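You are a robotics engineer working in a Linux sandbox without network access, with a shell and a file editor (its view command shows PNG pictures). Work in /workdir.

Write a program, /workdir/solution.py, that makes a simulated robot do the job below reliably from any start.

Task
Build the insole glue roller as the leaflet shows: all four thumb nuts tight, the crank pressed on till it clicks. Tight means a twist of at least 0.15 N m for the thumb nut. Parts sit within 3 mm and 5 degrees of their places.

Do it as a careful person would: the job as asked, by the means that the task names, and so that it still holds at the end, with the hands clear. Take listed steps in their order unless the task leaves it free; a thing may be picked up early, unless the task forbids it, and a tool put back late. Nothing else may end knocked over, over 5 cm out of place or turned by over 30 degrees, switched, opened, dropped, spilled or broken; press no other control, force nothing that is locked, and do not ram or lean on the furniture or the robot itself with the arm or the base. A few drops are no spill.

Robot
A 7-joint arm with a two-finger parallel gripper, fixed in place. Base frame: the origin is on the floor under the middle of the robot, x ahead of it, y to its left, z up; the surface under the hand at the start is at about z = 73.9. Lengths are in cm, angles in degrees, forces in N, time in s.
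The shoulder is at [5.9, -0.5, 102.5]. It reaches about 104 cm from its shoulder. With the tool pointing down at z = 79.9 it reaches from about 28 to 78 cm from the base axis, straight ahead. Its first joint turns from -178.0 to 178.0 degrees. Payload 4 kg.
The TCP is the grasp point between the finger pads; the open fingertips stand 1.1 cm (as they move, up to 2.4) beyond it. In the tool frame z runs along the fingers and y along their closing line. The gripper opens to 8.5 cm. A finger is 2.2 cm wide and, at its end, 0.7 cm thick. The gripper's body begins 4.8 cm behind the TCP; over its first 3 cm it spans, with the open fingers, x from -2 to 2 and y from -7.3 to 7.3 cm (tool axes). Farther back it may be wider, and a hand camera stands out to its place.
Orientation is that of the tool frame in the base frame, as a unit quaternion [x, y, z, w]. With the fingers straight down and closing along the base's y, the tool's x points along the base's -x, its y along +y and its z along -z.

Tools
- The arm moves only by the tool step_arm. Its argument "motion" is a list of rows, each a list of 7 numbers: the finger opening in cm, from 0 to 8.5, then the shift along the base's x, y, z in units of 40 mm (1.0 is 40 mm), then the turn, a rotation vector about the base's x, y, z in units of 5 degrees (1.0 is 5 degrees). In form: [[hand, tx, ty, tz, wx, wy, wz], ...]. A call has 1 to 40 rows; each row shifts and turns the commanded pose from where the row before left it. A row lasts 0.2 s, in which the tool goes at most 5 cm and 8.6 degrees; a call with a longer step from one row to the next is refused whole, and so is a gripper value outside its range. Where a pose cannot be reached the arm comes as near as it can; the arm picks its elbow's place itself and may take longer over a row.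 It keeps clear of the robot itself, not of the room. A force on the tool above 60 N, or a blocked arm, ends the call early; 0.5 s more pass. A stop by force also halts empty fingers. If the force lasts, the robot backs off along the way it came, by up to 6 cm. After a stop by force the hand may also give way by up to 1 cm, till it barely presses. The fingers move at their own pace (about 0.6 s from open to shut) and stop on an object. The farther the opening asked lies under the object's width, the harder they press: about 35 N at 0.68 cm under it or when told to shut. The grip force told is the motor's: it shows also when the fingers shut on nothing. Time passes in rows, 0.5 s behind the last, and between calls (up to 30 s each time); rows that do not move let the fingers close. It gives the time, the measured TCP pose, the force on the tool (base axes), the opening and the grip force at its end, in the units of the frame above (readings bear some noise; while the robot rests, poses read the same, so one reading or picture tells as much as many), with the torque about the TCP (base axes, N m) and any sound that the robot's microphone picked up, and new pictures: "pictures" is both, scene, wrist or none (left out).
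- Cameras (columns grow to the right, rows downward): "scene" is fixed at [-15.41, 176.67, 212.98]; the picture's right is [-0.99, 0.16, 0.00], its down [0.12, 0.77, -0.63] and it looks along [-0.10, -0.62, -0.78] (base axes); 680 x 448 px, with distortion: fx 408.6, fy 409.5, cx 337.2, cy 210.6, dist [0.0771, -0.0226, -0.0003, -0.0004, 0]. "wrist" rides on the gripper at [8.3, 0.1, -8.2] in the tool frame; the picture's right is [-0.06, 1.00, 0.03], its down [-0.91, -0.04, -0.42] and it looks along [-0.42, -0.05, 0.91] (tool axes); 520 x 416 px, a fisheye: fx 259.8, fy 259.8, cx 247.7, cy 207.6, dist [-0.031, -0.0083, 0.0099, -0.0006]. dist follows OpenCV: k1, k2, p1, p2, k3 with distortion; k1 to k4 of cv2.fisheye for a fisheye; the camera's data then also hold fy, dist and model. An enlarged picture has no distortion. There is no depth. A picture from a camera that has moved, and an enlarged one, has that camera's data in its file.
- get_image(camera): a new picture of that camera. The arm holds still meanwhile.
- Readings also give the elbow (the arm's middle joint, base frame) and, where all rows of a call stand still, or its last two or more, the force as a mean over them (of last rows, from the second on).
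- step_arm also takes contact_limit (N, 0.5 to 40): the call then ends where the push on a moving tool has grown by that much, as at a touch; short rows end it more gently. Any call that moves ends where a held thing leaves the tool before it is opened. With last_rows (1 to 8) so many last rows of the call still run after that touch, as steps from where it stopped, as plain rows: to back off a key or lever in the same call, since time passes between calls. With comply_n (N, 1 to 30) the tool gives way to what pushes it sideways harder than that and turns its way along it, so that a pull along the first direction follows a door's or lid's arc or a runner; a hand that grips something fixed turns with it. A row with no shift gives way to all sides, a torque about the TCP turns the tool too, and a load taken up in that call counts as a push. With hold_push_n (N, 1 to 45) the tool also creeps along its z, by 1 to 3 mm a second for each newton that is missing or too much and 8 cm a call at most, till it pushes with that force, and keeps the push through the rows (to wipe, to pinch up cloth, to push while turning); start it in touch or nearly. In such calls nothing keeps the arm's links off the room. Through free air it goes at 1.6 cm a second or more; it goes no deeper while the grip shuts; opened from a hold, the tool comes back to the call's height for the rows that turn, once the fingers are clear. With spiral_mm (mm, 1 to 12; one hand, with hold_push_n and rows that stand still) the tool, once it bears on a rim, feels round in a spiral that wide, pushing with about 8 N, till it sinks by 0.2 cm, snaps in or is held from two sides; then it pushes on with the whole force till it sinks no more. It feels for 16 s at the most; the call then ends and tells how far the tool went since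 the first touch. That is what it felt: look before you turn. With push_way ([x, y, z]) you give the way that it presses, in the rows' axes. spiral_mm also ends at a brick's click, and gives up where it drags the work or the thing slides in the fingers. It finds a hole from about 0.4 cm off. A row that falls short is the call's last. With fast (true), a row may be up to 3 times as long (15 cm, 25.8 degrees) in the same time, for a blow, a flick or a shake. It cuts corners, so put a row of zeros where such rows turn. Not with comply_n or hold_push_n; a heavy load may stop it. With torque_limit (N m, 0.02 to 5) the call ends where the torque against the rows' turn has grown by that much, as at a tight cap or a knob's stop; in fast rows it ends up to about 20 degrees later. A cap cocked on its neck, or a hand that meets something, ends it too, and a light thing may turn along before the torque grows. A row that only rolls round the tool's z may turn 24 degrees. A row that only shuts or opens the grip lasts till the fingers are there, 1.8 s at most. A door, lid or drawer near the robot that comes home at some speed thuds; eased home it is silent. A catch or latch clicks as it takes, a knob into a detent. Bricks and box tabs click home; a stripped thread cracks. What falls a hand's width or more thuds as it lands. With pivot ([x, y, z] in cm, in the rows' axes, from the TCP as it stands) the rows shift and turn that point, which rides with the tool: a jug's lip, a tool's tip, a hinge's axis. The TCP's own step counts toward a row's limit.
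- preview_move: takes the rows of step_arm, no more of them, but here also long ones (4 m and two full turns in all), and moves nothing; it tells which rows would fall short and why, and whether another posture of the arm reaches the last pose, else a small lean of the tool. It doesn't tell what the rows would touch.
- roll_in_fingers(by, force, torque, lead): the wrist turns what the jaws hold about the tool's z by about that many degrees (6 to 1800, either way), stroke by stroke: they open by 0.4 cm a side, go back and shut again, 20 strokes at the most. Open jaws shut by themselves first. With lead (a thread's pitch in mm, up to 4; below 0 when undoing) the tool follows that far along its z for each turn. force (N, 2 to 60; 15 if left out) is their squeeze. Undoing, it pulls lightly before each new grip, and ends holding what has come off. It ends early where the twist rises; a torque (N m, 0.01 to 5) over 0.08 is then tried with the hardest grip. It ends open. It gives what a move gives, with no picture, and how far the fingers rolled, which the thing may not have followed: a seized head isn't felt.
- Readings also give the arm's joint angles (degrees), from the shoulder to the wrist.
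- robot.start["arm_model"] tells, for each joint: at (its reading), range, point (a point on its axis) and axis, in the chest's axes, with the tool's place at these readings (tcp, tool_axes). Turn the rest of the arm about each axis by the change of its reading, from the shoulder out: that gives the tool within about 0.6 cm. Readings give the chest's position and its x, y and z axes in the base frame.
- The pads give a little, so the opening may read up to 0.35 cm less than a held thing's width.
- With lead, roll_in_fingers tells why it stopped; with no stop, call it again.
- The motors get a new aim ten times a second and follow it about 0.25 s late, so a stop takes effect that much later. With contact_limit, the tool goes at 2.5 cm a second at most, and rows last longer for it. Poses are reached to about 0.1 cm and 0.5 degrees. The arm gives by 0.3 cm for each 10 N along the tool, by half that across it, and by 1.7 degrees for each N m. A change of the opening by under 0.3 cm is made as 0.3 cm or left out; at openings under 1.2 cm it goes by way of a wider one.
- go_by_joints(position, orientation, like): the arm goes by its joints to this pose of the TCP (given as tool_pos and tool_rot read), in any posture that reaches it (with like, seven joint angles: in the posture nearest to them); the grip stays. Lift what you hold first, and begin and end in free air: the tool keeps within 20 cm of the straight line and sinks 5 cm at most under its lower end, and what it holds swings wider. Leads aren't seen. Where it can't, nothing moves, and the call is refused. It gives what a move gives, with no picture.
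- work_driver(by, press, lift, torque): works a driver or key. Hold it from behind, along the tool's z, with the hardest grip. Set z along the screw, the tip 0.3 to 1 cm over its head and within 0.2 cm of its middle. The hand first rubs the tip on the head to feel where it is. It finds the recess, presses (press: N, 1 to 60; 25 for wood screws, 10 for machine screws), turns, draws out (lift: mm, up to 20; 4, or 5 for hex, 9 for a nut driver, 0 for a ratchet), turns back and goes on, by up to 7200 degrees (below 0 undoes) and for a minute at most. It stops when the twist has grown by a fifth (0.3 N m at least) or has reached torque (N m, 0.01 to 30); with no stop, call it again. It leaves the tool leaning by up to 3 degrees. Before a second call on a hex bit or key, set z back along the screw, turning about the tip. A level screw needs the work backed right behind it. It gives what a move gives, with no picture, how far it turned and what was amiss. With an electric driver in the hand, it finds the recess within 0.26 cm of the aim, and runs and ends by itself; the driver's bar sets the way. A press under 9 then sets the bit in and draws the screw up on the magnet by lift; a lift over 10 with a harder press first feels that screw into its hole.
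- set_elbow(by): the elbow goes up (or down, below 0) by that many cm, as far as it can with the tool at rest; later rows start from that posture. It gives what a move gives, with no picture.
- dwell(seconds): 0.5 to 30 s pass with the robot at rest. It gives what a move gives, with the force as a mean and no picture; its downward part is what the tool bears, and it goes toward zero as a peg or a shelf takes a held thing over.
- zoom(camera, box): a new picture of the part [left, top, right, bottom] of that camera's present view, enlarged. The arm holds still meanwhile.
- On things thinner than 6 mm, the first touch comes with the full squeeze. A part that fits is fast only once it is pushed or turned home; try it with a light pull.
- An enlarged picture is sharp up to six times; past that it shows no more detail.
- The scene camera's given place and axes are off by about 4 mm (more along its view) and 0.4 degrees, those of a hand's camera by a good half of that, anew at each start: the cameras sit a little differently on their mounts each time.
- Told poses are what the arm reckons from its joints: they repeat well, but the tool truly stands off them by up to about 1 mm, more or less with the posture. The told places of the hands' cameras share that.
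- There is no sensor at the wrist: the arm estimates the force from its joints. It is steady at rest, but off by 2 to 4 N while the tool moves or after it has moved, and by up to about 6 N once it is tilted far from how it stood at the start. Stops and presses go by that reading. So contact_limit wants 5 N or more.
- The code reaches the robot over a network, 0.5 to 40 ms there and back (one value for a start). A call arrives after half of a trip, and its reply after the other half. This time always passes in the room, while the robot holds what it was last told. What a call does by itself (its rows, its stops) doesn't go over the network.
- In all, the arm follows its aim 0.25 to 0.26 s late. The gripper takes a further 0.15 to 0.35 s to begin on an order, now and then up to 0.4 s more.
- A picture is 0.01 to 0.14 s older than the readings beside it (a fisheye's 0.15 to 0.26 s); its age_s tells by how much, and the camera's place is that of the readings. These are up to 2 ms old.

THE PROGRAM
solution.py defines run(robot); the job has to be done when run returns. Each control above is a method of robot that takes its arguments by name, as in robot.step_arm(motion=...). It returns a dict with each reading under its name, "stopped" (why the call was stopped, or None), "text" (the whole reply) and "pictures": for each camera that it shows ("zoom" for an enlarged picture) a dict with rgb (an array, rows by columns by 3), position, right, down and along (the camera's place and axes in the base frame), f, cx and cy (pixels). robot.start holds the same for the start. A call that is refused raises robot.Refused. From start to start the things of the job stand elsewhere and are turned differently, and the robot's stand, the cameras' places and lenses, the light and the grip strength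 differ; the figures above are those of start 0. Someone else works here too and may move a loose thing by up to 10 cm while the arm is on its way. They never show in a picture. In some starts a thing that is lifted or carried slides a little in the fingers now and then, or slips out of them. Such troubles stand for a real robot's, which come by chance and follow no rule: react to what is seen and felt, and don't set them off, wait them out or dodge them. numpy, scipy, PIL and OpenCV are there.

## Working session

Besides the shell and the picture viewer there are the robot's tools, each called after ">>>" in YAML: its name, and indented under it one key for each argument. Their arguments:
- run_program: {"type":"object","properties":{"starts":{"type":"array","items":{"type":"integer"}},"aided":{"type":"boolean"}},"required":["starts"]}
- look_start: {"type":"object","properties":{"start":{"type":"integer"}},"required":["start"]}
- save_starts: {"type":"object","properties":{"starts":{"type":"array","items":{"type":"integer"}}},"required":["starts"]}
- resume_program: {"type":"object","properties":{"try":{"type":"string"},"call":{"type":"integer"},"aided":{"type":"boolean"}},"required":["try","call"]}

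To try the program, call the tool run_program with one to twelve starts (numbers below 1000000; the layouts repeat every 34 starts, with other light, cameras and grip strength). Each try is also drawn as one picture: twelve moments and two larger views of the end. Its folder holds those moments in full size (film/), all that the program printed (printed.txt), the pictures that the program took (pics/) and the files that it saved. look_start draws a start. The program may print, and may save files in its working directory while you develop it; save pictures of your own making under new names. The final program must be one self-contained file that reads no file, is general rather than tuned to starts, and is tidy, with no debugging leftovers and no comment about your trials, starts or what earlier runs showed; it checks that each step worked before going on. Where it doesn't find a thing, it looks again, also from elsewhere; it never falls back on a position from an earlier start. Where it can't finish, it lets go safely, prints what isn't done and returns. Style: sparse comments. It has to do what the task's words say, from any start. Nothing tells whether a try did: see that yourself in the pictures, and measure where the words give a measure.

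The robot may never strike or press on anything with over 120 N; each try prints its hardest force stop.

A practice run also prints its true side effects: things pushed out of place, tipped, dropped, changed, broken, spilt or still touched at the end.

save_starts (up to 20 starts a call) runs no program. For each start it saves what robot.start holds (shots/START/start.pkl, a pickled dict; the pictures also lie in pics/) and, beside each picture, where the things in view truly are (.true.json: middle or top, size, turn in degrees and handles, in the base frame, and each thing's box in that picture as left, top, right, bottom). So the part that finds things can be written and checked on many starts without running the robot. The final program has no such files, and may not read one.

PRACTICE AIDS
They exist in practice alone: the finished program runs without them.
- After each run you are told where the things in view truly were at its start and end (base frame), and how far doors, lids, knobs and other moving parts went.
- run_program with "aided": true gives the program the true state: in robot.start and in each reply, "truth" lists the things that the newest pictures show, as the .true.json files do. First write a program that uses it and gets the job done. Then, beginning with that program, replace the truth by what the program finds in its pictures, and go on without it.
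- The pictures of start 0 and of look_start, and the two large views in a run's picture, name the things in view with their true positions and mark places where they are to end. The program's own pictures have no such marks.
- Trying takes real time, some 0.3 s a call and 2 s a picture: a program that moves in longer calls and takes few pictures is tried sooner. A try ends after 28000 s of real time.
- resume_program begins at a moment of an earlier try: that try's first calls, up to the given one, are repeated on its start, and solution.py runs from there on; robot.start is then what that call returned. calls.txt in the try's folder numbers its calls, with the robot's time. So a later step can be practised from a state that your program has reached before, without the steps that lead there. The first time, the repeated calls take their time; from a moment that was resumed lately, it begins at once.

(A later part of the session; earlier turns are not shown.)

>>> run_program:
  starts: [5000,5001,5002,5003,5004,5005,5006,5007,5008,5009,5010,5011]

```text
start 5000: the program ran to its end; ended at 1662 s after 465 calls; force stops 0; side effects: none; picture: runs/028_start5000/film.png
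truly, at the start (base frame, cm): glue roller base middle [27.2, 53.0, 81.1], turned -50.0 degrees; glue trough middle [9.8, 43.8, 74.3], turned -46.0 degrees; bottom bearing middle [49.7, 23.6, 74.8], turned 174.0 degrees; bottom bearing middle [46.4, 45.0, 74.8], turned 153.0 degrees; ribbed roller middle [7.4, 65.4, 76.2], turned -126.0 degrees; feed plate middle [36.1, 64.6, 76.3], turned 136.0 degrees; middle bearing middle [68.0, 24.5, 75.5], turned 174.0 degrees; middle bearing middle [41.3, 34.8, 75.5], turned -24.0 degrees; rubber roller middle [11.1, 72.4, 76.2], turned 54.0 degrees; bearing cover middle [61.1, 39.9, 74.0], turned -22.0 degrees; bearing cover middle [22.1, 31.7, 74.0], turned -126.0 degrees; buffer sleeve middle [56.4, 42.5, 74.2], turned -113.0 degrees; buffer sleeve middle [44.7, 30.5, 74.2], turned -168.0 degrees; buffer sleeve middle [58.6, 48.7, 74.2], turned 136.0 degrees; buffer sleeve middle [42.2, 28.3, 74.2], turned 88.0 degrees; top bridge middle [-8.2, 61.8, 73.7], turned -50.0 degrees
truly, at the end (base frame, cm): glue roller base middle [27.2, 53.0, 81.1], turned -50.0 degrees; glue trough middle [28.3, 54.0, 75.9], turned -50.0 degrees; bottom bearing middle [23.2, 60.0, 76.4], turned 131.0 degrees; bottom bearing middle [33.4, 48.1, 76.4], turned 131.0 degrees; ribbed roller middle [29.0, 53.3, 78.0], turned -139.0 degrees; feed plate middle [24.4, 50.6, 77.9], turned -50.0 degrees; middle bearing middle [23.2, 60.0, 80.3], turned 130.0 degrees; middle bearing middle [33.4, 48.0, 80.3], turned -49.0 degrees; rubber roller middle [28.4, 54.0, 82.4], turned 40.0 degrees; bearing cover middle [23.2, 60.0, 83.3], turned 130.0 degrees; bearing cover middle [33.4, 48.1, 83.3], turned -49.0 degrees; buffer sleeve middle [21.2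, 58.2, 85.1], turned -72.0 degrees; buffer sleeve middle [31.3, 46.3, 85.1], turned -140.0 degrees; buffer sleeve middle [25.3, 61.7, 85.1], turned -168.0 degrees; buffer sleeve middle [35.4, 49.8, 85.1], turned 83.0 degrees; top bridge middle [28.3, 54.0, 86.6], turned -49.0 degrees
The glue roller is built: all four thumb nuts are tight and the crank has clicked on.

start 5001: the program ran to its end; ended at 1997 s after 623 calls; force stops 0; side effects: none; picture: runs/028_start5001/film.png
truly, at the start (base frame, cm): glue roller base middle [40.2, 37.8, 82.5], turned -40.0 degrees; glue trough middle [25.0, 32.2, 75.8], turned 112.0 degrees; bottom bearing middle [42.3, 54.2, 76.3], turned 139.0 degrees; bottom bearing middle [57.2, 30.2, 76.3], turned 66.0 degrees; ribbed roller middle [21.7, 54.5, 77.7], turned -135.0 degrees; feed plate middle [37.1, 19.5, 77.7], turned -127.0 degrees; middle bearing middle [65.3, 18.2, 76.9], turned 43.0 degrees; middle bearing middle [54.4, 43.4, 76.9], turned 156.0 degrees; rubber roller middle [26.5, 60.8, 77.7], turned 45.0 degrees; bearing cover middle [53.1, 2.4, 75.5], turned -104.0 degrees; bearing cover middle [60.9, 39.5, 75.5], turned 35.0 degrees; buffer sleeve middle [39.3, 8.7, 75.7], turned -55.0 degrees; buffer sleeve middle [49.6, 51.2, 75.7], turned -67.0 degrees; buffer sleeve middle [78.5, 18.4, 75.7], turned -110.0 degrees; top bridge middle [11.3, 49.3, 75.2], turned -52.0 degrees; thumb nut middle [47.4, 9.0, 75.4], turned -116.0 degrees
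truly, at the end (base frame, cm): glue roller base middle [40.2, 37.7, 82.5], turned -40.0 degrees; bottom bearing middle [47.1, 33.8, 77.9], turned 140.0 degrees; bottom bearing middle [35.1, 43.8, 77.9], turned 140.0 degrees; ribbed roller middle [41.8, 38.2, 79.4], turned -130.0 degrees; feed plate middle [37.8, 34.9, 79.3], turned -39.0 degrees; middle bearing middle [35.1, 43.8, 81.7], turned 140.0 degrees; middle bearing middle [47.1, 33.9, 81.7], turned 140.0 degrees; rubber roller middle [41.1, 38.9, 83.9], turned 50.0 degrees; bearing cover middle [47.1, 33.9, 84.7], turned -40.0 degrees; bearing cover middle [35.1, 43.8, 84.7], turned -40.0 degrees; buffer sleeve middle [36.8, 45.9, 86.5], turned -1.0 degrees; buffer sleeve middle [45.4, 31.8, 86.5], turned -77.0 degrees; buffer sleeve middle [33.4, 41.8, 86.5], turned 75.0 degrees; buffer sleeve middle [48.8, 35.9, 86.5], turned -45.0 degrees; top bridge middle [41.1, 38.8, 88.0], turned 141.0 degrees; thumb nut middle [36.9, 45.9, 89.3], turned 28.0 degrees
The glue roller is built: all four thumb nuts are tight and the crank has clicked on.

start 5002: the program ran to its end; ended at 1717 s after 502 calls; force stops 0; side effects: none; picture: runs/028_start5002/film.png
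truly, at the start (base frame, cm): glue roller base middle [52.9, -30.3, 81.7], turned -55.0 degrees; glue trough middle [48.0, -1.3, 75.0], turned -115.0 degrees; bottom bearing middle [37.2, -28.6, 75.5], turned -36.0 degrees; bottom bearing middle [58.2, -9.4, 75.5], turned 128.0 degrees; ribbed roller middle [70.4, 2.2, 76.9], turned 150.0 degrees; feed plate middle [38.6, -16.8, 76.9], turned -124.0 degrees; middle bearing middle [23.6, -49.5, 76.1], turned 150.0 degrees; middle bearing middle [28.8, -37.5, 76.1], turned -179.0 degrees; rubber roller middle [77.6, -0.9, 76.9], turned -30.0 degrees; bearing cover middle [29.3, -26.1, 74.7], turned 156.0 degrees; bearing cover middle [49.5, -64.4, 74.7], turned -89.0 degrees; buffer sleeve middle [37.8, -37.8, 74.9], turned -24.0 degrees; buffer sleeve middle [72.4, -14.0, 74.9], turned 37.0 degrees; buffer sleeve middle [43.3, -40.1, 74.9], turned 78.0 degrees; top bridge middle [60.6, 13.6, 74.4], turned -168.0 degrees; thumb nut middle [39.1, -45.6, 74.6], turned 162.0 degrees
truly, at the end (base frame, cm): glue roller base middle [52.9, -30.3, 81.7], turned -56.0 degrees; glue trough middle [54.1, -29.5, 76.6], turned 124.0 degrees; bottom bearing middle [58.5, -36.0, 77.1], turned -55.0 degrees; bottom bearing middle [49.7, -23.1, 77.1], turned 124.0 degrees; ribbed roller middle [54.7, -30.3, 78.6], turned -146.0 degrees; feed plate middle [49.9, -32.4, 78.5], turned -56.0 degrees; middle bearing middle [49.7, -23.0, 80.9], turned -55.0 degrees; middle bearing middle [58.5, -36.0, 80.9], turned -56.0 degrees; rubber roller middle [54.1, -29.5, 83.1], turned -146.0 degrees; bearing cover middle [49.7, -23.0, 83.9], turned 125.0 degrees; bearing cover middle [58.5, -36.0, 83.9], turned -56.0 degrees; buffer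 sleeve middle [47.4, -24.5, 85.7], turned -3.0 degrees; buffer sleeve middle [60.7, -34.5, 85.7], turned 159.0 degrees; buffer sleeve middle [56.2, -37.5, 85.7], turned -5.0 degrees; buffer sleeve middle [51.9, -21.5, 85.7], turned 48.0 degrees; top bridge middle [54.1, -29.4, 87.2], turned 124.0 degrees
The glue roller is built: all four thumb nuts are tight and the crank has clicked on.

start 5003: the program ran to its end; ended at 1673 s after 472 calls; force stops 0; side effects: none; picture: runs/028_start5003/film.png
truly, at the start (base frame, cm): glue roller base middle [52.3, -0.5, 82.0], turned -68.0 degrees; glue trough middle [39.9, 11.3, 75.2], turned -140.0 degrees; bottom bearing middle [46.6, -29.5, 75.7], turned 98.0 degrees; bottom bearing middle [66.9, -39.5, 75.7], turned -33.0 degrees; ribbed roller middle [48.0, 25.1, 77.1], turned -168.0 degrees; feed plate middle [38.4, -2.9, 77.2], turned -60.0 degrees; middle bearing middle [71.3, -20.3, 76.4], turned 55.0 degrees; middle bearing middle [39.5, -15.8, 76.4], turned -99.0 degrees; rubber roller middle [55.5, 27.8, 77.1], turned 12.0 degrees; bearing cover middle [74.3, -31.2, 75.0], turned 87.0 degrees; bearing cover middle [50.9, -43.0, 75.0], turned 64.0 degrees; buffer sleeve middle [57.2, 14.4, 75.1], turned 74.0 degrees; buffer sleeve middle [68.2, 4.6, 75.1], turned -136.0 degrees; top bridge middle [34.0, 24.0, 74.7], turned -131.0 degrees; thumb nut middle [52.3, -16.5, 74.9], turned -1.0 degrees; thumb nut middle [79.9, -17.8, 74.9], turned 10.0 degrees
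truly, at the end (base frame, cm): glue roller base middle [52.3, -0.5, 82.0], turned -68.0 degrees; bottom bearing middle [56.5, -7.3, 77.3], turned 111.0 degrees; bottom bearing middle [50.8, 7.2, 77.3], turned 111.0 degrees; ribbed roller middle [53.9, -0.9, 78.9], turned -159.0 degrees; feed plate middle [48.9, -1.9, 78.8], turned -68.0 degrees; middle bearing middle [50.8, 7.3, 81.2], turned 111.0 degrees; middle bearing middle [56.5, -7.3, 81.2], turned -68.0 degrees; rubber roller middle [53.7, -0.1, 83.3], turned -159.0 degrees; bearing cover middle [50.8, 7.3, 84.2], turned 111.0 degrees; bearing cover middle [56.5, -7.3, 84.2], turned 112.0 degrees; buffer sleeve middle [48.2, 6.2, 86.0], turned 134.0 degrees; buffer sleeve middle [59.0, -6.3, 86.0], turned -8.0 degrees; buffer sleeve middle [53.3, 8.2, 86.0], turned -114.0 degrees; buffer sleeve middle [54.0, -8.3, 86.0], turned 44.0 degrees; top bridge middle [53.6, -0.1, 87.5], turned 111.0 degrees; thumb nut middle [53.3, 8.2, 88.8], turned 66.0 degrees
The glue roller is built: all four thumb nuts are tight and the crank has clicked on.

start 5004: the program ran to its end; ended at 1732 s after 494 calls; force stops 0; side effects: none; picture: runs/028_start5004/film.png
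truly, at the start (base frame, cm): glue roller base middle [48.9, 28.5, 80.9], turned -61.0 degrees; glue trough middle [27.4, 28.1, 74.2], turned -43.0 degrees; bottom bearing middle [69.0, 5.5, 74.7], turned -50.0 degrees; bottom bearing middle [62.5, 31.0, 74.7], turned 146.0 degrees; ribbed roller middle [35.1, 49.1, 76.1], turned -149.0 degrees; feed plate middle [38.9, 7.8, 76.1], turned -75.0 degrees; middle bearing middle [45.5, 0.5, 75.3], turned 143.0 degrees; middle bearing middle [82.2, 9.3, 75.3], turned -81.0 degrees; rubber roller middle [41.3, 54.0, 76.1], turned 31.0 degrees; bearing cover middle [52.7, 8.8, 73.9], turned 33.0 degrees; bearing cover middle [46.1, -8.3, 73.9], turned 15.0 degrees; buffer sleeve middle [41.2, 16.5, 74.1], turned 158.0 degrees; buffer sleeve middle [52.8, -4.6, 74.1], turned 23.0 degrees; buffer sleeve middle [69.8, 19.9, 74.1], turned -162.0 degrees; buffer sleeve middle [67.0, 12.3, 74.1], turned -172.0 degrees; top bridge middle [17.2, 49.9, 73.6], turned -47.0 degrees
truly, at the end (base frame, cm): glue roller base middle [48.9, 28.5, 80.9], turned -61.0 degrees; bottom bearing middle [46.4, 36.1, 76.3], turned -61.0 degrees; bottom bearing middle [54.0, 22.4, 76.3], turned 119.0 degrees; ribbed roller middle [50.7, 28.3, 77.8], turned -151.0 degrees; feed plate middle [45.7, 26.7, 77.7], turned -61.0 degrees; middle bearing middle [54.0, 22.3, 80.1], turned 119.0 degrees; middle bearing middle [46.4, 36.1, 80.1], turned -61.0 degrees; rubber roller middle [50.2, 29.1, 82.3], turned 29.0 degrees; bearing cover middle [46.4, 36.1, 83.1], turned 119.0 degrees; bearing cover middle [54.0, 22.3, 83.1], turned 119.0 degrees; buffer sleeve middle [56.3, 23.7, 84.9], turned 140.0 degrees; buffer sleeve middle [51.6, 21.1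, 84.9], turned 21.0 degrees; buffer sleeve middle [48.8, 37.3, 84.9], turned -164.0 degrees; buffer sleeve middle [44.0, 34.7, 84.9], turned -143.0 degrees; top bridge middle [50.2, 29.2, 86.4], turned -61.0 degrees; thumb nut middle [48.8, 37.3, 87.7], turned 51.0 degrees
The glue roller is built: all four thumb nuts are tight and the crank has clicked on.

start 5005: the program ran to its end; ended at 1708 s after 500 calls; force stops 0; side effects: none; picture: runs/028_start5005/film.png
truly, at the start (base frame, cm): glue roller base middle [44.7, 7.9, 82.6], turned -77.0 degrees; glue trough middle [30.4, 14.8, 75.8], turned -87.0 degrees; bottom bearing middle [27.9, -23.8, 76.3], turned 1.0 degrees; bottom bearing middle [37.7, -12.8, 76.3], turned 3.0 degrees; ribbed roller middle [46.7, 34.3, 77.7], turned 179.0 degrees; feed plate middle [29.4, 0.2, 77.8], turned 39.0 degrees; middle bearing middle [40.5, -19.4, 77.0], turned -81.0 degrees; middle bearing middle [57.1, -9.4, 77.0], turned 19.0 degrees; rubber roller middle [54.5, 35.2, 77.7], turned -1.0 degrees; bearing cover middle [36.1, -37.9, 75.5], turned -14.0 degrees; bearing cover middle [48.0, -25.8, 75.5], turned 7.0 degrees; buffer sleeve middle [49.8, -10.3, 75.7], turned -19.0 degrees; buffer sleeve middle [34.5, -30.5, 75.7], turned 139.0 degrees; buffer sleeve middle [75.1, -15.9, 75.7], turned -33.0 degrees; buffer sleeve middle [48.6, -7.1, 75.7], turned 118.0 degrees; top bridge middle [33.3, 36.4, 75.2], turned 127.0 degrees
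truly, at the end (base frame, cm): glue roller base middle [44.7, 7.9, 82.6], turned -77.0 degrees; bottom bearing middle [44.3, 15.8, 77.9], turned 103.0 degrees; bottom bearing middle [48.0, 0.6, 77.9], turned 103.0 degrees; feed plate middle [41.1, 7.1, 79.4], turned -76.0 degrees; middle bearing middle [48.0, 0.6, 81.8], turned -77.0 degrees; middle bearing middle [44.4, 15.8, 81.8], turned 103.0 degrees; rubber roller middle [46.2, 8.3, 83.9], turned -167.0 degrees; bearing cover middle [44.4, 15.8, 84.8], turned 103.0 degrees; bearing cover middle [47.9, 0.7, 84.8], turned -77.0 degrees; buffer sleeve middle [46.9, 16.4, 86.6], turned 36.0 degrees; buffer sleeve middle [50.5, 1.2, 86.6], turned 152.0 degrees; buffer sleeve middle [45.3, 0.1, 86.6], turned -20.0 degrees; buffer sleeve middle [41.6, 15.2, 86.6], turned -144.0 degrees; top bridge middle [46.2, 8.2, 88.1], turned 103.0 degrees; thumb nut middle [45.3, 0.0, 89.4], turned 58.0 degrees; thumb nut middle [46.9, 16.4, 89.4], turned -21.0 degrees
The glue roller is built: all four thumb nuts are tight and the crank has clicked on.

start 5006: the program ran to its end; ended at 672 s after 298 calls; force stops 0; side effects: none; picture: runs/028_start5006/film.png
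truly, at the start (base frame, cm): glue roller base middle [41.4, -30.0, 81.4], turned -116.0 degrees; glue trough middle [36.0, -10.8, 74.7], turned 138.0 degrees; bottom bearing middle [28.6, -46.1, 75.2], turned -24.0 degrees; bottom bearing middle [26.1, -70.2, 75.2], turned 117.0 degrees; ribbed roller middle [53.4, -7.9, 76.6], turned 148.0 degrees; feed plate middle [11.9, -46.2, 76.6], turned -112.0 degrees; middle bearing middle [29.1, -18.4, 75.8], turned -50.0 degrees; middle bearing middle [45.8, -64.8, 75.8], turned -45.0 degrees; rubber roller middle [60.6, -11.2, 76.6], turned -32.0 degrees; bearing cover middle [6.0, -45.1, 74.4], turned 156.0 degrees; bearing cover middle [2.5, -58.1, 74.4], turned -23.0 degrees; buffer sleeve middle [25.9, -30.6, 74.6], turned 151.0 degrees; buffer sleeve middle [47.3, -40.3, 74.6], turned 107.0 degrees; buffer sleeve middle [10.6, -66.1, 74.6], turned 10.0 degrees; buffer sleeve middle [49.4, -44.1, 74.6], turned -14.0 degrees; top bridge middle [43.2, 3.9, 74.1], turned 80.0 degrees
truly, at the end (base frame, cm): glue roller base middle [41.4, -30.0, 81.4], turned -116.0 degrees; glue trough middle [42.7, -30.8, 76.3], turned 64.0 degrees; bottom bearing middle [39.3, -37.7, 76.8], turned 64.0 degrees; bottom bearing middle [46.1, -23.7, 76.8], turned -116.0 degrees; ribbed roller middle [42.3, -31.6, 78.3], turned 154.0 degrees; feed plate middle [38.1, -28.4, 78.2], turned -115.0 degrees; middle bearing middle [39.3, -37.7, 80.6], turned -115.0 degrees; middle bearing middle [48.7, -61.2, 75.8], turned -67.0 degrees; rubber roller middle [60.6, -11.2, 76.6], turned -32.0 degrees; bearing cover middle [6.0, -45.1, 74.4], turned 156.0 degrees; bearing cover middle [2.5, -58.1, 74.4], turned -23.0 degrees; buffer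 sleeve middle [25.9, -30.6, 74.6], turned 151.0 degrees; buffer sleeve middle [47.3, -40.3, 74.6], turned 107.0 degrees; buffer sleeve middle [10.6, -66.1, 74.6], turned 10.0 degrees; buffer sleeve middle [49.4, -44.1, 74.6], turned -14.0 degrees; top bridge middle [43.2, 3.9, 74.1], turned 80.0 degrees
Stopped, because the middle bearing cannot be got at. Not built in: 1 x middle bearing, 1 x rubber roller, 2 x bearing cover, 4 x buffer sleeve, 1 x top bridge, 4 x thumb nut, 1 x crank.

start 5007: the program ran to its end; ended at 1727 s after 499 calls; force stops 0; side effects: none; picture: runs/028_start5007/film.png
truly, at the start (base frame, cm): glue roller base middle [43.9, 38.9, 82.0], turned -65.0 degrees; glue trough middle [46.3, 66.2, 75.3], turned 120.0 degrees; bottom bearing middle [41.5, 12.5, 75.8], turned 46.0 degrees; bottom bearing middle [62.1, 31.0, 75.8], turned -21.0 degrees; ribbed roller middle [31.0, 59.2, 77.2], turned -147.0 degrees; feed plate middle [33.9, 30.5, 77.2], turned 127.0 degrees; middle bearing middle [82.6, 8.1, 76.4], turned -158.0 degrees; middle bearing middle [77.4, 5.6, 76.4], turned -171.0 degrees; rubber roller middle [37.0, 64.4, 77.2], turned 33.0 degrees; bearing cover middle [34.0, 18.9, 75.0], turned 50.0 degrees; bearing cover middle [50.8, 1.2, 75.0], turned -5.0 degrees; buffer sleeve middle [53.1, 45.3, 75.2], turned 92.0 degrees; buffer sleeve middle [57.2, 43.1, 75.2], turned -126.0 degrees; buffer sleeve middle [47.0, 17.5, 75.2], turned 138.0 degrees; buffer sleeve middle [40.1, 18.7, 75.2], turned -81.0 degrees; top bridge middle [15.8, 56.7, 74.7], turned -29.0 degrees
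truly, at the end (base frame, cm): glue roller base middle [43.9, 38.9, 82.0], turned -65.0 degrees; bottom bearing middle [48.5, 32.4, 77.4], turned 115.0 degrees; bottom bearing middle [41.9, 46.6, 77.4], turned -65.0 degrees; ribbed roller middle [45.7, 38.7, 78.9], turned -155.0 degrees; feed plate middle [40.6, 37.4, 78.8], turned -66.0 degrees; middle bearing middle [42.0, 46.7, 81.2], turned 115.0 degrees; middle bearing middle [48.6, 32.4, 81.2], turned -65.0 degrees; rubber roller middle [45.3, 39.5, 83.4], turned -155.0 degrees; bearing cover middle [42.0, 46.7, 84.2], turned -65.0 degrees; bearing cover middle [48.5, 32.5, 84.2], turned -65.0 degrees; buffer sleeve middle [51.0, 33.6, 86.0], turned 96.0 degrees; buffer sleeve middle [44.4, 47.8, 86.0], turned -117.0 degrees; buffer sleeve middle [46.1, 31.3, 86.0], turned 163.0 degrees; buffer sleeve middle [39.5, 45.6, 86.0], turned -56.0 degrees; top bridge middle [45.3, 39.6, 87.5], turned -65.0 degrees; thumb nut middle [51.0, 33.6, 88.8], turned 39.0 degrees
The glue roller is built: all four thumb nuts are tight and the crank has clicked on.

start 5008: the program ran to its end; ended at 1750 s after 504 calls; force stops 0; side effects: none; picture: runs/028_start5008/film.png
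truly, at the start (base frame, cm): glue roller base middle [49.1, 48.9, 81.2], turned -36.0 degrees; glue trough middle [26.9, 41.3, 74.5], turned -20.0 degrees; bottom bearing middle [78.3, 8.0, 75.0], turned 30.0 degrees; bottom bearing middle [64.7, 28.2, 75.0], turned 121.0 degrees; ribbed roller middle [26.9, 60.3, 76.4], turned -142.0 degrees; feed plate middle [39.0, 20.4, 76.4], turned -58.0 degrees; middle bearing middle [39.3, 39.6, 75.6], turned 62.0 degrees; middle bearing middle [52.6, 0.9, 75.6], turned -130.0 degrees; rubber roller middle [32.4, 66.0, 76.4], turned 38.0 degrees; bearing cover middle [54.0, 10.9, 74.2], turned 131.0 degrees; bearing cover middle [61.3, -1.9, 74.2], turned -123.0 degrees; buffer sleeve middle [41.7, 29.6, 74.4], turned -60.0 degrees; buffer sleeve middle [82.5, 36.4, 74.4], turned -79.0 degrees; buffer sleeve middle [50.9, 27.9, 74.4], turned 89.0 degrees; buffer sleeve middle [77.1, 24.5, 74.4], turned 174.0 degrees; top bridge middle [8.7, 61.6, 73.9], turned -154.0 degrees
truly, at the end (base frame, cm): glue roller base middle [49.1, 48.9, 81.2], turned -36.0 degrees; bottom bearing middle [56.3, 45.5, 76.6], turned -36.0 degrees; bottom bearing middle [43.7, 54.7, 76.6], turned 144.0 degrees; feed plate middle [47.0, 46.0, 78.0], turned -36.0 degrees; middle bearing middle [56.4, 45.5, 80.4], turned 144.0 degrees; middle bearing middle [43.7, 54.7, 80.4], turned -36.0 degrees; rubber roller middle [50.1, 50.1, 82.6], turned -126.0 degrees; bearing cover middle [56.4, 45.5, 83.4], turned 144.0 degrees; bearing cover middle [43.7, 54.7, 83.4], turned -36.0 degrees; buffer sleeve middle [54.8, 43.4, 85.2], turned -52.0 degrees; buffer sleeve middle [57.8, 47.7, 85.2], turned -58.0 degrees; buffer sleeve middle [42.1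, 52.5, 85.2], turned 114.0 degrees; buffer sleeve middle [45.3, 56.8, 85.2], turned -148.0 degrees; top bridge middle [50.0, 50.0, 86.7], turned 144.0 degrees; thumb nut middle [54.7, 43.3, 88.0], turned 15.0 degrees; thumb nut middle [45.3, 56.9, 88.0], turned 22.0 degrees
The glue roller is built: all four thumb nuts are tight and the crank has clicked on.

start 5009: the program ran to its end; ended at 1796 s after 529 calls; force stops 0; side effects: none; picture: runs/028_start5009/film.png
truly, at the start (base frame, cm): glue roller base middle [56.4, 14.3, 82.3], turned -43.0 degrees; glue trough middle [39.2, 27.2, 75.6], turned -70.0 degrees; bottom bearing middle [52.3, -18.4, 76.1], turned -154.0 degrees; bottom bearing middle [35.7, -27.3, 76.1], turned 44.0 degrees; ribbed roller middle [49.3, 39.2, 77.5], turned -178.0 degrees; feed plate middle [36.3, -3.4, 77.5], turned -76.0 degrees; middle bearing middle [36.1, 13.0, 76.7], turned 148.0 degrees; middle bearing middle [70.0, -19.2, 76.7], turned 55.0 degrees; rubber roller middle [57.0, 40.5, 77.5], turned 2.0 degrees; bearing cover middle [34.5, -19.2, 75.3], turned 137.0 degrees; bearing cover middle [57.9, -15.0, 75.3], turned 154.0 degrees; buffer sleeve middle [59.0, -22.4, 75.5], turned -66.0 degrees; buffer sleeve middle [54.3, -2.3, 75.5], turned -15.0 degrees; buffer sleeve middle [51.4, -8.6, 75.5], turned 114.0 degrees; top bridge middle [34.4, 51.5, 75.0], turned -73.0 degrees; thumb nut middle [43.6, -25.2, 75.2], turned 143.0 degrees
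truly, at the end (base frame, cm): glue roller base middle [56.4, 14.3, 82.3], turned -43.0 degrees; glue trough middle [57.4, 15.4, 77.2], turned 137.0 degrees; bottom bearing middle [63.1, 10.0, 77.7], turned -44.0 degrees; bottom bearing middle [51.7, 20.8, 77.7], turned 137.0 degrees; ribbed roller middle [58.1, 14.8, 79.2], turned -133.0 degrees; feed plate middle [53.9, 11.7, 79.1], turned -43.0 degrees; middle bearing middle [63.1, 10.0, 81.5], turned 137.0 degrees; middle bearing middle [51.7, 20.8, 81.5], turned 137.0 degrees; rubber roller middle [57.3, 15.5, 83.7], turned -133.0 degrees; bearing cover middle [63.1, 10.0, 84.5], turned 137.0 degrees; bearing cover middle [51.7, 20.8, 84.5], turned 137.0 degrees; buffer sleeve middle [64.9, 12.0, 86.3], turned -79.0 degrees; buffer sleeve middle [61.2, 8.0, 86.3], turned -34.0 degrees; buffer sleeve middle [49.9, 18.7, 86.3], turned 16.0 degrees; buffer sleeve middle [53.5, 22.7, 86.3], turned 176.0 degrees; top bridge middle [57.4, 15.4, 87.8], turned 137.0 degrees
The glue roller is built: all four thumb nuts are tight and the crank has clicked on.

start 5010: the program ran to its end; ended at 1748 s after 501 calls; force stops 0; side effects: none; picture: runs/028_start5010/film.png
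truly, at the start (base frame, cm): glue roller base middle [43.5, 34.1, 82.5], turned -65.0 degrees; glue trough middle [23.9, 37.2, 75.7], turned 35.0 degrees; bottom bearing middle [48.7, 12.7, 76.2], turned 26.0 degrees; bottom bearing middle [37.4, 4.5, 76.2], turned 14.0 degrees; ribbed roller middle [29.7, 54.3, 77.6], turned -149.0 degrees; feed plate middle [29.4, 25.4, 77.7], turned 129.0 degrees; middle bearing middle [62.6, 17.5, 76.9], turned -160.0 degrees; middle bearing middle [53.1, 39.4, 76.9], turned -175.0 degrees; rubber roller middle [35.9, 59.2, 77.6], turned 31.0 degrees; bearing cover middle [53.9, 13.0, 75.4], turned 36.0 degrees; bearing cover middle [70.4, 17.9, 75.4], turned -133.0 degrees; buffer sleeve middle [74.0, 2.8, 75.6], turned 67.0 degrees; buffer sleeve middle [27.4, 18.6, 75.6], turned -109.0 degrees; buffer sleeve middle [59.9, 31.8, 75.6], turned -118.0 degrees; buffer sleeve middle [64.2, 1.5, 75.6], turned 118.0 degrees; top bridge middle [17.2, 49.4, 75.1], turned -145.0 degrees
truly, at the end (base frame, cm): glue roller base middle [43.5, 34.1, 82.5], turned -65.0 degrees; glue trough middle [44.8, 34.7, 77.3], turned 115.0 degrees; bottom bearing middle [41.5, 41.7, 77.8], turned -65.0 degrees; bottom bearing middle [48.2, 27.6, 77.8], turned -65.0 degrees; ribbed roller middle [45.2, 33.8, 79.4], turned -155.0 degrees; feed plate middle [40.2, 32.4, 79.3], turned -65.0 degrees; middle bearing middle [41.5, 41.8, 81.7], turned 115.0 degrees; middle bearing middle [48.2, 27.7, 81.7], turned 115.0 degrees; rubber roller middle [44.9, 34.7, 83.8], turned 25.0 degrees; bearing cover middle [48.2, 27.7, 84.7], turned 115.0 degrees; bearing cover middle [41.5, 41.8, 84.7], turned -65.0 degrees; buffer sleeve middle [50.6,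 28.7, 86.5], turned 61.0 degrees; buffer sleeve middle [43.9, 42.9, 86.5], turned -98.0 degrees; buffer sleeve middle [39.0, 40.6, 86.5], turned -92.0 degrees; buffer sleeve middle [45.8, 26.5, 86.5], turned 140.0 degrees; top bridge middle [44.8, 34.7, 88.0], turned -65.0 degrees
The glue roller is built: all four thumb nuts are tight and the crank has clicked on.

start 5011: the program ran to its end; ended at 1985 s after 617 calls; force stops 0; side effects: none; picture: runs/028_start5011/film.png
truly, at the start (base frame, cm): glue roller base middle [39.8, 45.3, 81.5], turned -68.0 degrees; glue trough middle [22.0, 43.2, 74.8], turned 156.0 degrees; bottom bearing middle [49.1, 28.4, 75.3], turned -84.0 degrees; bottom bearing middle [49.3, 18.5, 75.3], turned -169.0 degrees; ribbed roller middle [24.5, 65.3, 76.7], turned -142.0 degrees; feed plate middle [31.6, 28.9, 76.8], turned -74.0 degrees; middle bearing middle [69.3, 28.6, 75.9], turned 92.0 degrees; rubber roller middle [30.1, 70.9, 76.7], turned 38.0 degrees; bearing cover middle [41.5, 18.2, 74.5], turned 96.0 degrees; bearing cover middle [68.6, 43.4, 74.5], turned -81.0 degrees; buffer sleeve middle [79.2, 22.3, 74.7], turned 121.0 degrees; buffer sleeve middle [50.0, 6.6, 74.7], turned 6.0 degrees; buffer sleeve middle [48.0, 53.4, 74.7], turned -59.0 degrees; top bridge middle [12.3, 61.7, 74.2], turned -45.0 degrees; thumb nut middle [27.3, 51.1, 74.5], turned 5.0 degrees; thumb nut middle [56.5, 37.4, 74.5], turned 149.0 degrees
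truly, at the end (base frame, cm): glue roller base middle [39.8, 45.3, 81.5], turned -68.0 degrees; bottom bearing middle [44.0, 38.7, 76.9], turned -68.0 degrees; bottom bearing middle [38.2, 53.2, 76.9], turned 112.0 degrees; ribbed roller middle [41.4, 45.0, 78.5], turned -159.0 degrees; feed plate middle [36.4, 44.0, 78.4], turned -68.0 degrees; middle bearing middle [44.0, 38.6, 80.7], turned 111.0 degrees; middle bearing middle [38.3, 53.2, 80.7], turned 112.0 degrees; rubber roller middle [41.1, 46.0, 82.9], turned 21.0 degrees; bearing cover middle [44.0, 38.6, 83.8], turned 111.0 degrees; bearing cover middle [38.3, 53.2, 83.8], turned -68.0 degrees; buffer sleeve middle [40.8, 54.1, 85.5], turned 135.0 degrees; buffer sleeve middle [41.4, 37.7, 85.5], turned 54.0 degrees; buffer sleeve middle [35.7, 52.1, 85.5], turned -60.0 degrees; buffer sleeve middle [46.5, 39.6, 85.5], turned 143.0 degrees; top bridge middle [41.1, 45.8, 87.0], turned -68.0 degrees; thumb nut middle [35.7, 52.1, 88.4], turned -137.0 degrees
The glue roller is built: all four thumb nuts are tight and the crank has clicked on.
```

```bash
cd /workdir; ls runs/028_start5006 runs/028_start5006/film; ls runs/028_start5006/pics | wc -l; cut -c1-170 runs/028_start5006/calls.txt | sed -n '125,298p' | awk '{print $1,$2,$3,$4,$5}' | paste - - - - | cut -c1-200
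```

```text
runs/028_start5006:
calls.txt
film
film.png
pics
printed.txt
solution.py

runs/028_start5006/film:
00_0s.png
01_33s.png
02_63s.png
03_91s.png
04_126s.png
05_160s.png
06_199s.png
07_256s.png
08_338s.png
09_427s.png
10_548s.png
11_672s.png
254
125 268.6 s zoom 	126 268.7 s zoom 	127 273.2 s step_arm 	128 273.2 s zoom 
129 273.3 s zoom 	130 278.6 s step_arm 	131 278.6 s zoom 	132 278.7 s zoom 
133 283.2 s step_arm 	134 283.2 s zoom 	135 283.3 s zoom 	136 303.2 s step_arm 
137 303.2 s zoom 	138 305.7 s step_arm 	139 305.7 s zoom 	140 307.3 s step_arm 
141 311.0 s step_arm 	142 312.8 s step_arm 	143 314.1 s step_arm 	144 314.1 s zoom 
145 321.0 s step_arm 	146 321.0 s zoom 	147 322.3 s step_arm 	148 330.9 s step_arm 
149 333.0 s step_arm 	150 334.9 s step_arm 	151 336.4 s step_arm 	152 338.3 s step_arm 
153 340.0 s step_arm 	154 340.0 s zoom 	155 346.2 s step_arm 	156 346.2 s zoom 
157 348.6 s step_arm 	158 348.6 s zoom 	159 350.2 s step_arm 	160 354.7 s step_arm 
161 356.4 s step_arm 	162 357.8 s step_arm 	163 357.8 s zoom 	164 359.3 s step_arm 
165 361.4 s step_arm 	166 362.9 s step_arm 	167 364.6 s step_arm 	168 368.8 s step_arm 
169 368.8 s zoom 	170 368.9 s zoom 	171 375.1 s step_arm 	172 375.1 s zoom 
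173 375.2 s zoom 	174 379.7 s step_arm 	175 379.7 s zoom 	176 379.8 s zoom 
177 383.3 s step_arm 	178 383.3 s zoom 	179 383.4 s zoom 	180 387.9 s step_arm 
181 387.9 s zoom 	182 388.0 s zoom 	183 404.8 s step_arm 	184 404.8 s zoom 
185 407.3 s step_arm 	186 407.3 s zoom 	187 408.9 s step_arm 	188 413.4 s step_arm 
189 415.6 s step_arm 	190 416.9 s step_arm 	191 416.9 s zoom 	192 418.3 s step_arm 
193 419.8 s step_arm 	194 421.3 s step_arm 	195 423.0 s step_arm 	196 426.7 s step_arm 
197 426.8 s zoom 	198 426.9 s zoom 	199 433.2 s step_arm 	200 433.2 s zoom 
201 433.3 s zoom 	202 437.8 s step_arm 	203 437.8 s zoom 	204 437.9 s zoom 
205 441.4 s step_arm 	206 441.4 s zoom 	207 441.5 s zoom 	208 446.0 s step_arm 
209 446.0 s zoom 	210 446.1 s zoom 	211 463.3 s step_arm 	212 463.3 s zoom 
213 465.8 s step_arm 	214 465.8 s zoom 	215 467.4 s step_arm 	216 471.9 s step_arm 
217 473.7 s step_arm 	218 475.0 s step_arm 	219 475.0 s zoom 	220 479.7 s step_arm 
221 479.7 s zoom 	222 480.9 s step_arm 	223 489.5 s step_arm 	224 490.6 s step_arm 
225 492.9 s step_arm 	226 494.4 s step_arm 	227 496.3 s step_arm 	228 498.6 s step_arm 
229 498.7 s zoom 	230 511.8 s step_arm 	231 520.3 s step_arm 	232 521.4 s step_arm 
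233 525.5 s step_arm 	234 527.0 s step_arm 	235 528.6 s step_arm 	236 531.1 s step_arm 
237 537.4 s step_arm 	238 537.4 s zoom 	239 537.6 s zoom 	240 538.5 s preview_move 
241 544.5 s step_arm 	242 544.5 s zoom 	243 544.6 s zoom 	244 547.7 s step_arm 
245 547.7 s zoom 	246 547.8 s zoom 	247 556.1 s step_arm 	248 556.1 s zoom 
249 556.2 s zoom 	250 556.2 s preview_move 	251 559.3 s step_arm 	252 559.3 s zoom 
253 559.4 s zoom 	254 576.6 s step_arm 	255 578.1 s step_arm 	256 578.8 s step_arm 
257 584.7 s step_arm 	258 584.7 s zoom 	259 584.9 s zoom 	260 585.0 s zoom 
261 585.5 s preview_move 	262 591.6 s step_arm 	263 591.6 s zoom 	264 591.7 s zoom 
265 594.8 s step_arm 	266 594.8 s zoom 	267 594.9 s zoom 	268 603.2 s step_arm 
269 603.2 s zoom 	270 603.3 s zoom 	271 603.4 s preview_move 	272 606.1 s step_arm 
273 606.1 s zoom 	274 606.1 s zoom 	275 622.5 s step_arm 	276 624.0 s step_arm 
277 624.7 s step_arm 	278 630.6 s step_arm 	279 630.6 s zoom 	280 630.8 s zoom 
281 630.9 s zoom 	282 637.5 s step_arm 	283 637.5 s zoom 	284 637.6 s zoom 
285 640.3 s step_arm 	286 640.3 s zoom 	287 640.4 s zoom 	288 648.7 s step_arm 
289 648.8 s zoom 	290 648.8 s zoom 	291 648.9 s preview_move 	292 651.6 s step_arm 
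293 651.6 s zoom 	294 651.7 s zoom 	295 668.7 s step_arm 	296 670.2 s step_arm 
297 670.9 s step_arm 	298 672.2 s step_arm 		
```

View /workdir/runs/028_start5006/film.png

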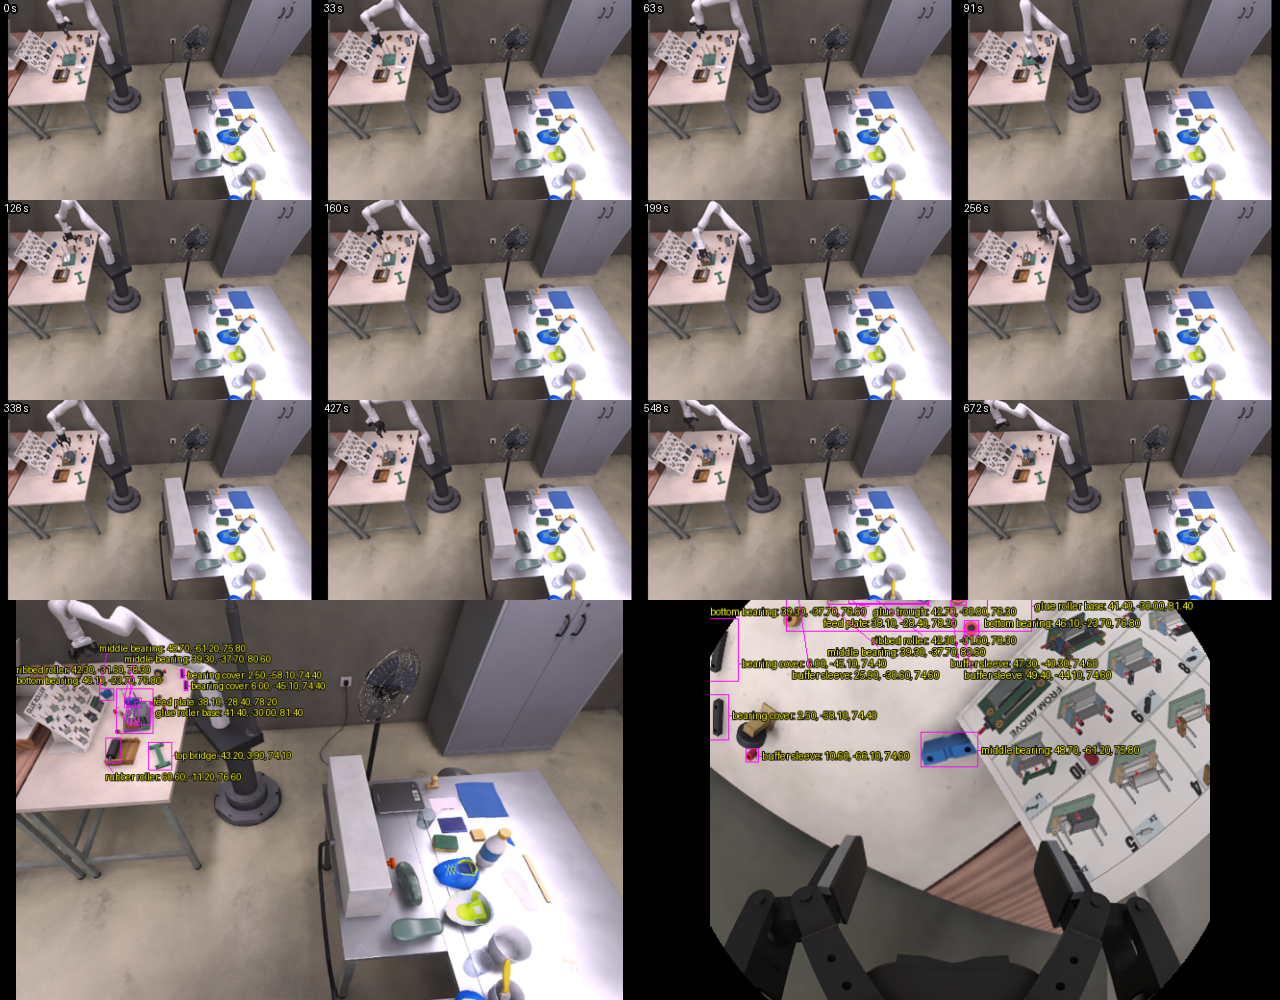

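```bash
cd /workdir && ls runs/028_start5006/pics | grep png | sed 's/_zoom.png//' | tr '\n' ' '; cat tools/p.py; sed -n '226,238p' runs/028_start5006/calls.txt; python tools/p.py 028_start5006 219 249 300
```

```text
000_scene.png 000_wrist.png 003 005 006 009 011 014 016 028 029 030 031 033 034 035 036 037 038 039 040 043 044 046 047 049 050 053 055 061 064 074 076 079 085 087 098 100 103 109 111 121 123 126 131 134 143 145 148 150 151 153 154 157 158 160 161 163 164 167 169 174 177 186 188 190 196 202 203 205 206 209 210 212 213 215 216 219 221 226 233 234 236 237 239 240 242 243 245 246 249 251 256 258 267 277 278 281 282 284 286 288 289 292 293 299 300 301 304 305 307 308 310 311 314 315 321 322 323 325 326 328 329 331 332 335 336 exec(open('/workdir/tools/off.py').read())
r=sys.argv[1]; P=runpics(r); ns=[n for n in P if int(sys.argv[2])<=n<=int(sys.argv[3])]; s=int(sys.argv[4])
mont([cv2.resize(P[n]().rgb[:,:,::-1],None,fx=s/max(P[n]().size),fy=s/max(P[n]().size),interpolation=cv2.INTER_AREA) for n in ns],1500//s,'/workdir/tmp/a.png',ns)
226 494.4 s step_arm
227 496.3 s step_arm
228 498.6 s step_arm
229 498.7 s zoom
230 511.8 s step_arm
231 520.3 s step_arm
232 521.4 s step_arm
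233 525.5 s step_arm
234 527.0 s step_arm
235 528.6 s step_arm
236 531.1 s step_arm
237 537.4 s step_arm
238 537.4 s zoomTraceback (most recent call last):
  File "/workdir/tools/p.py", line 2, in <module>
    r=sys.argv[1]; P=runpics(r); ns=[n for n in P if int(sys.argv[2])<=n<=int(sys.argv[3])]; s=int(sys.argv[4])
                     ~~~~~~~^^^
  File "<string>", line 25, in runpics
  File "<string>", line 19, in loadall
FileNotFoundError: [Errno 2] No such file or directory: '/workdir/runs/028_start5006/pics.pkl'
```

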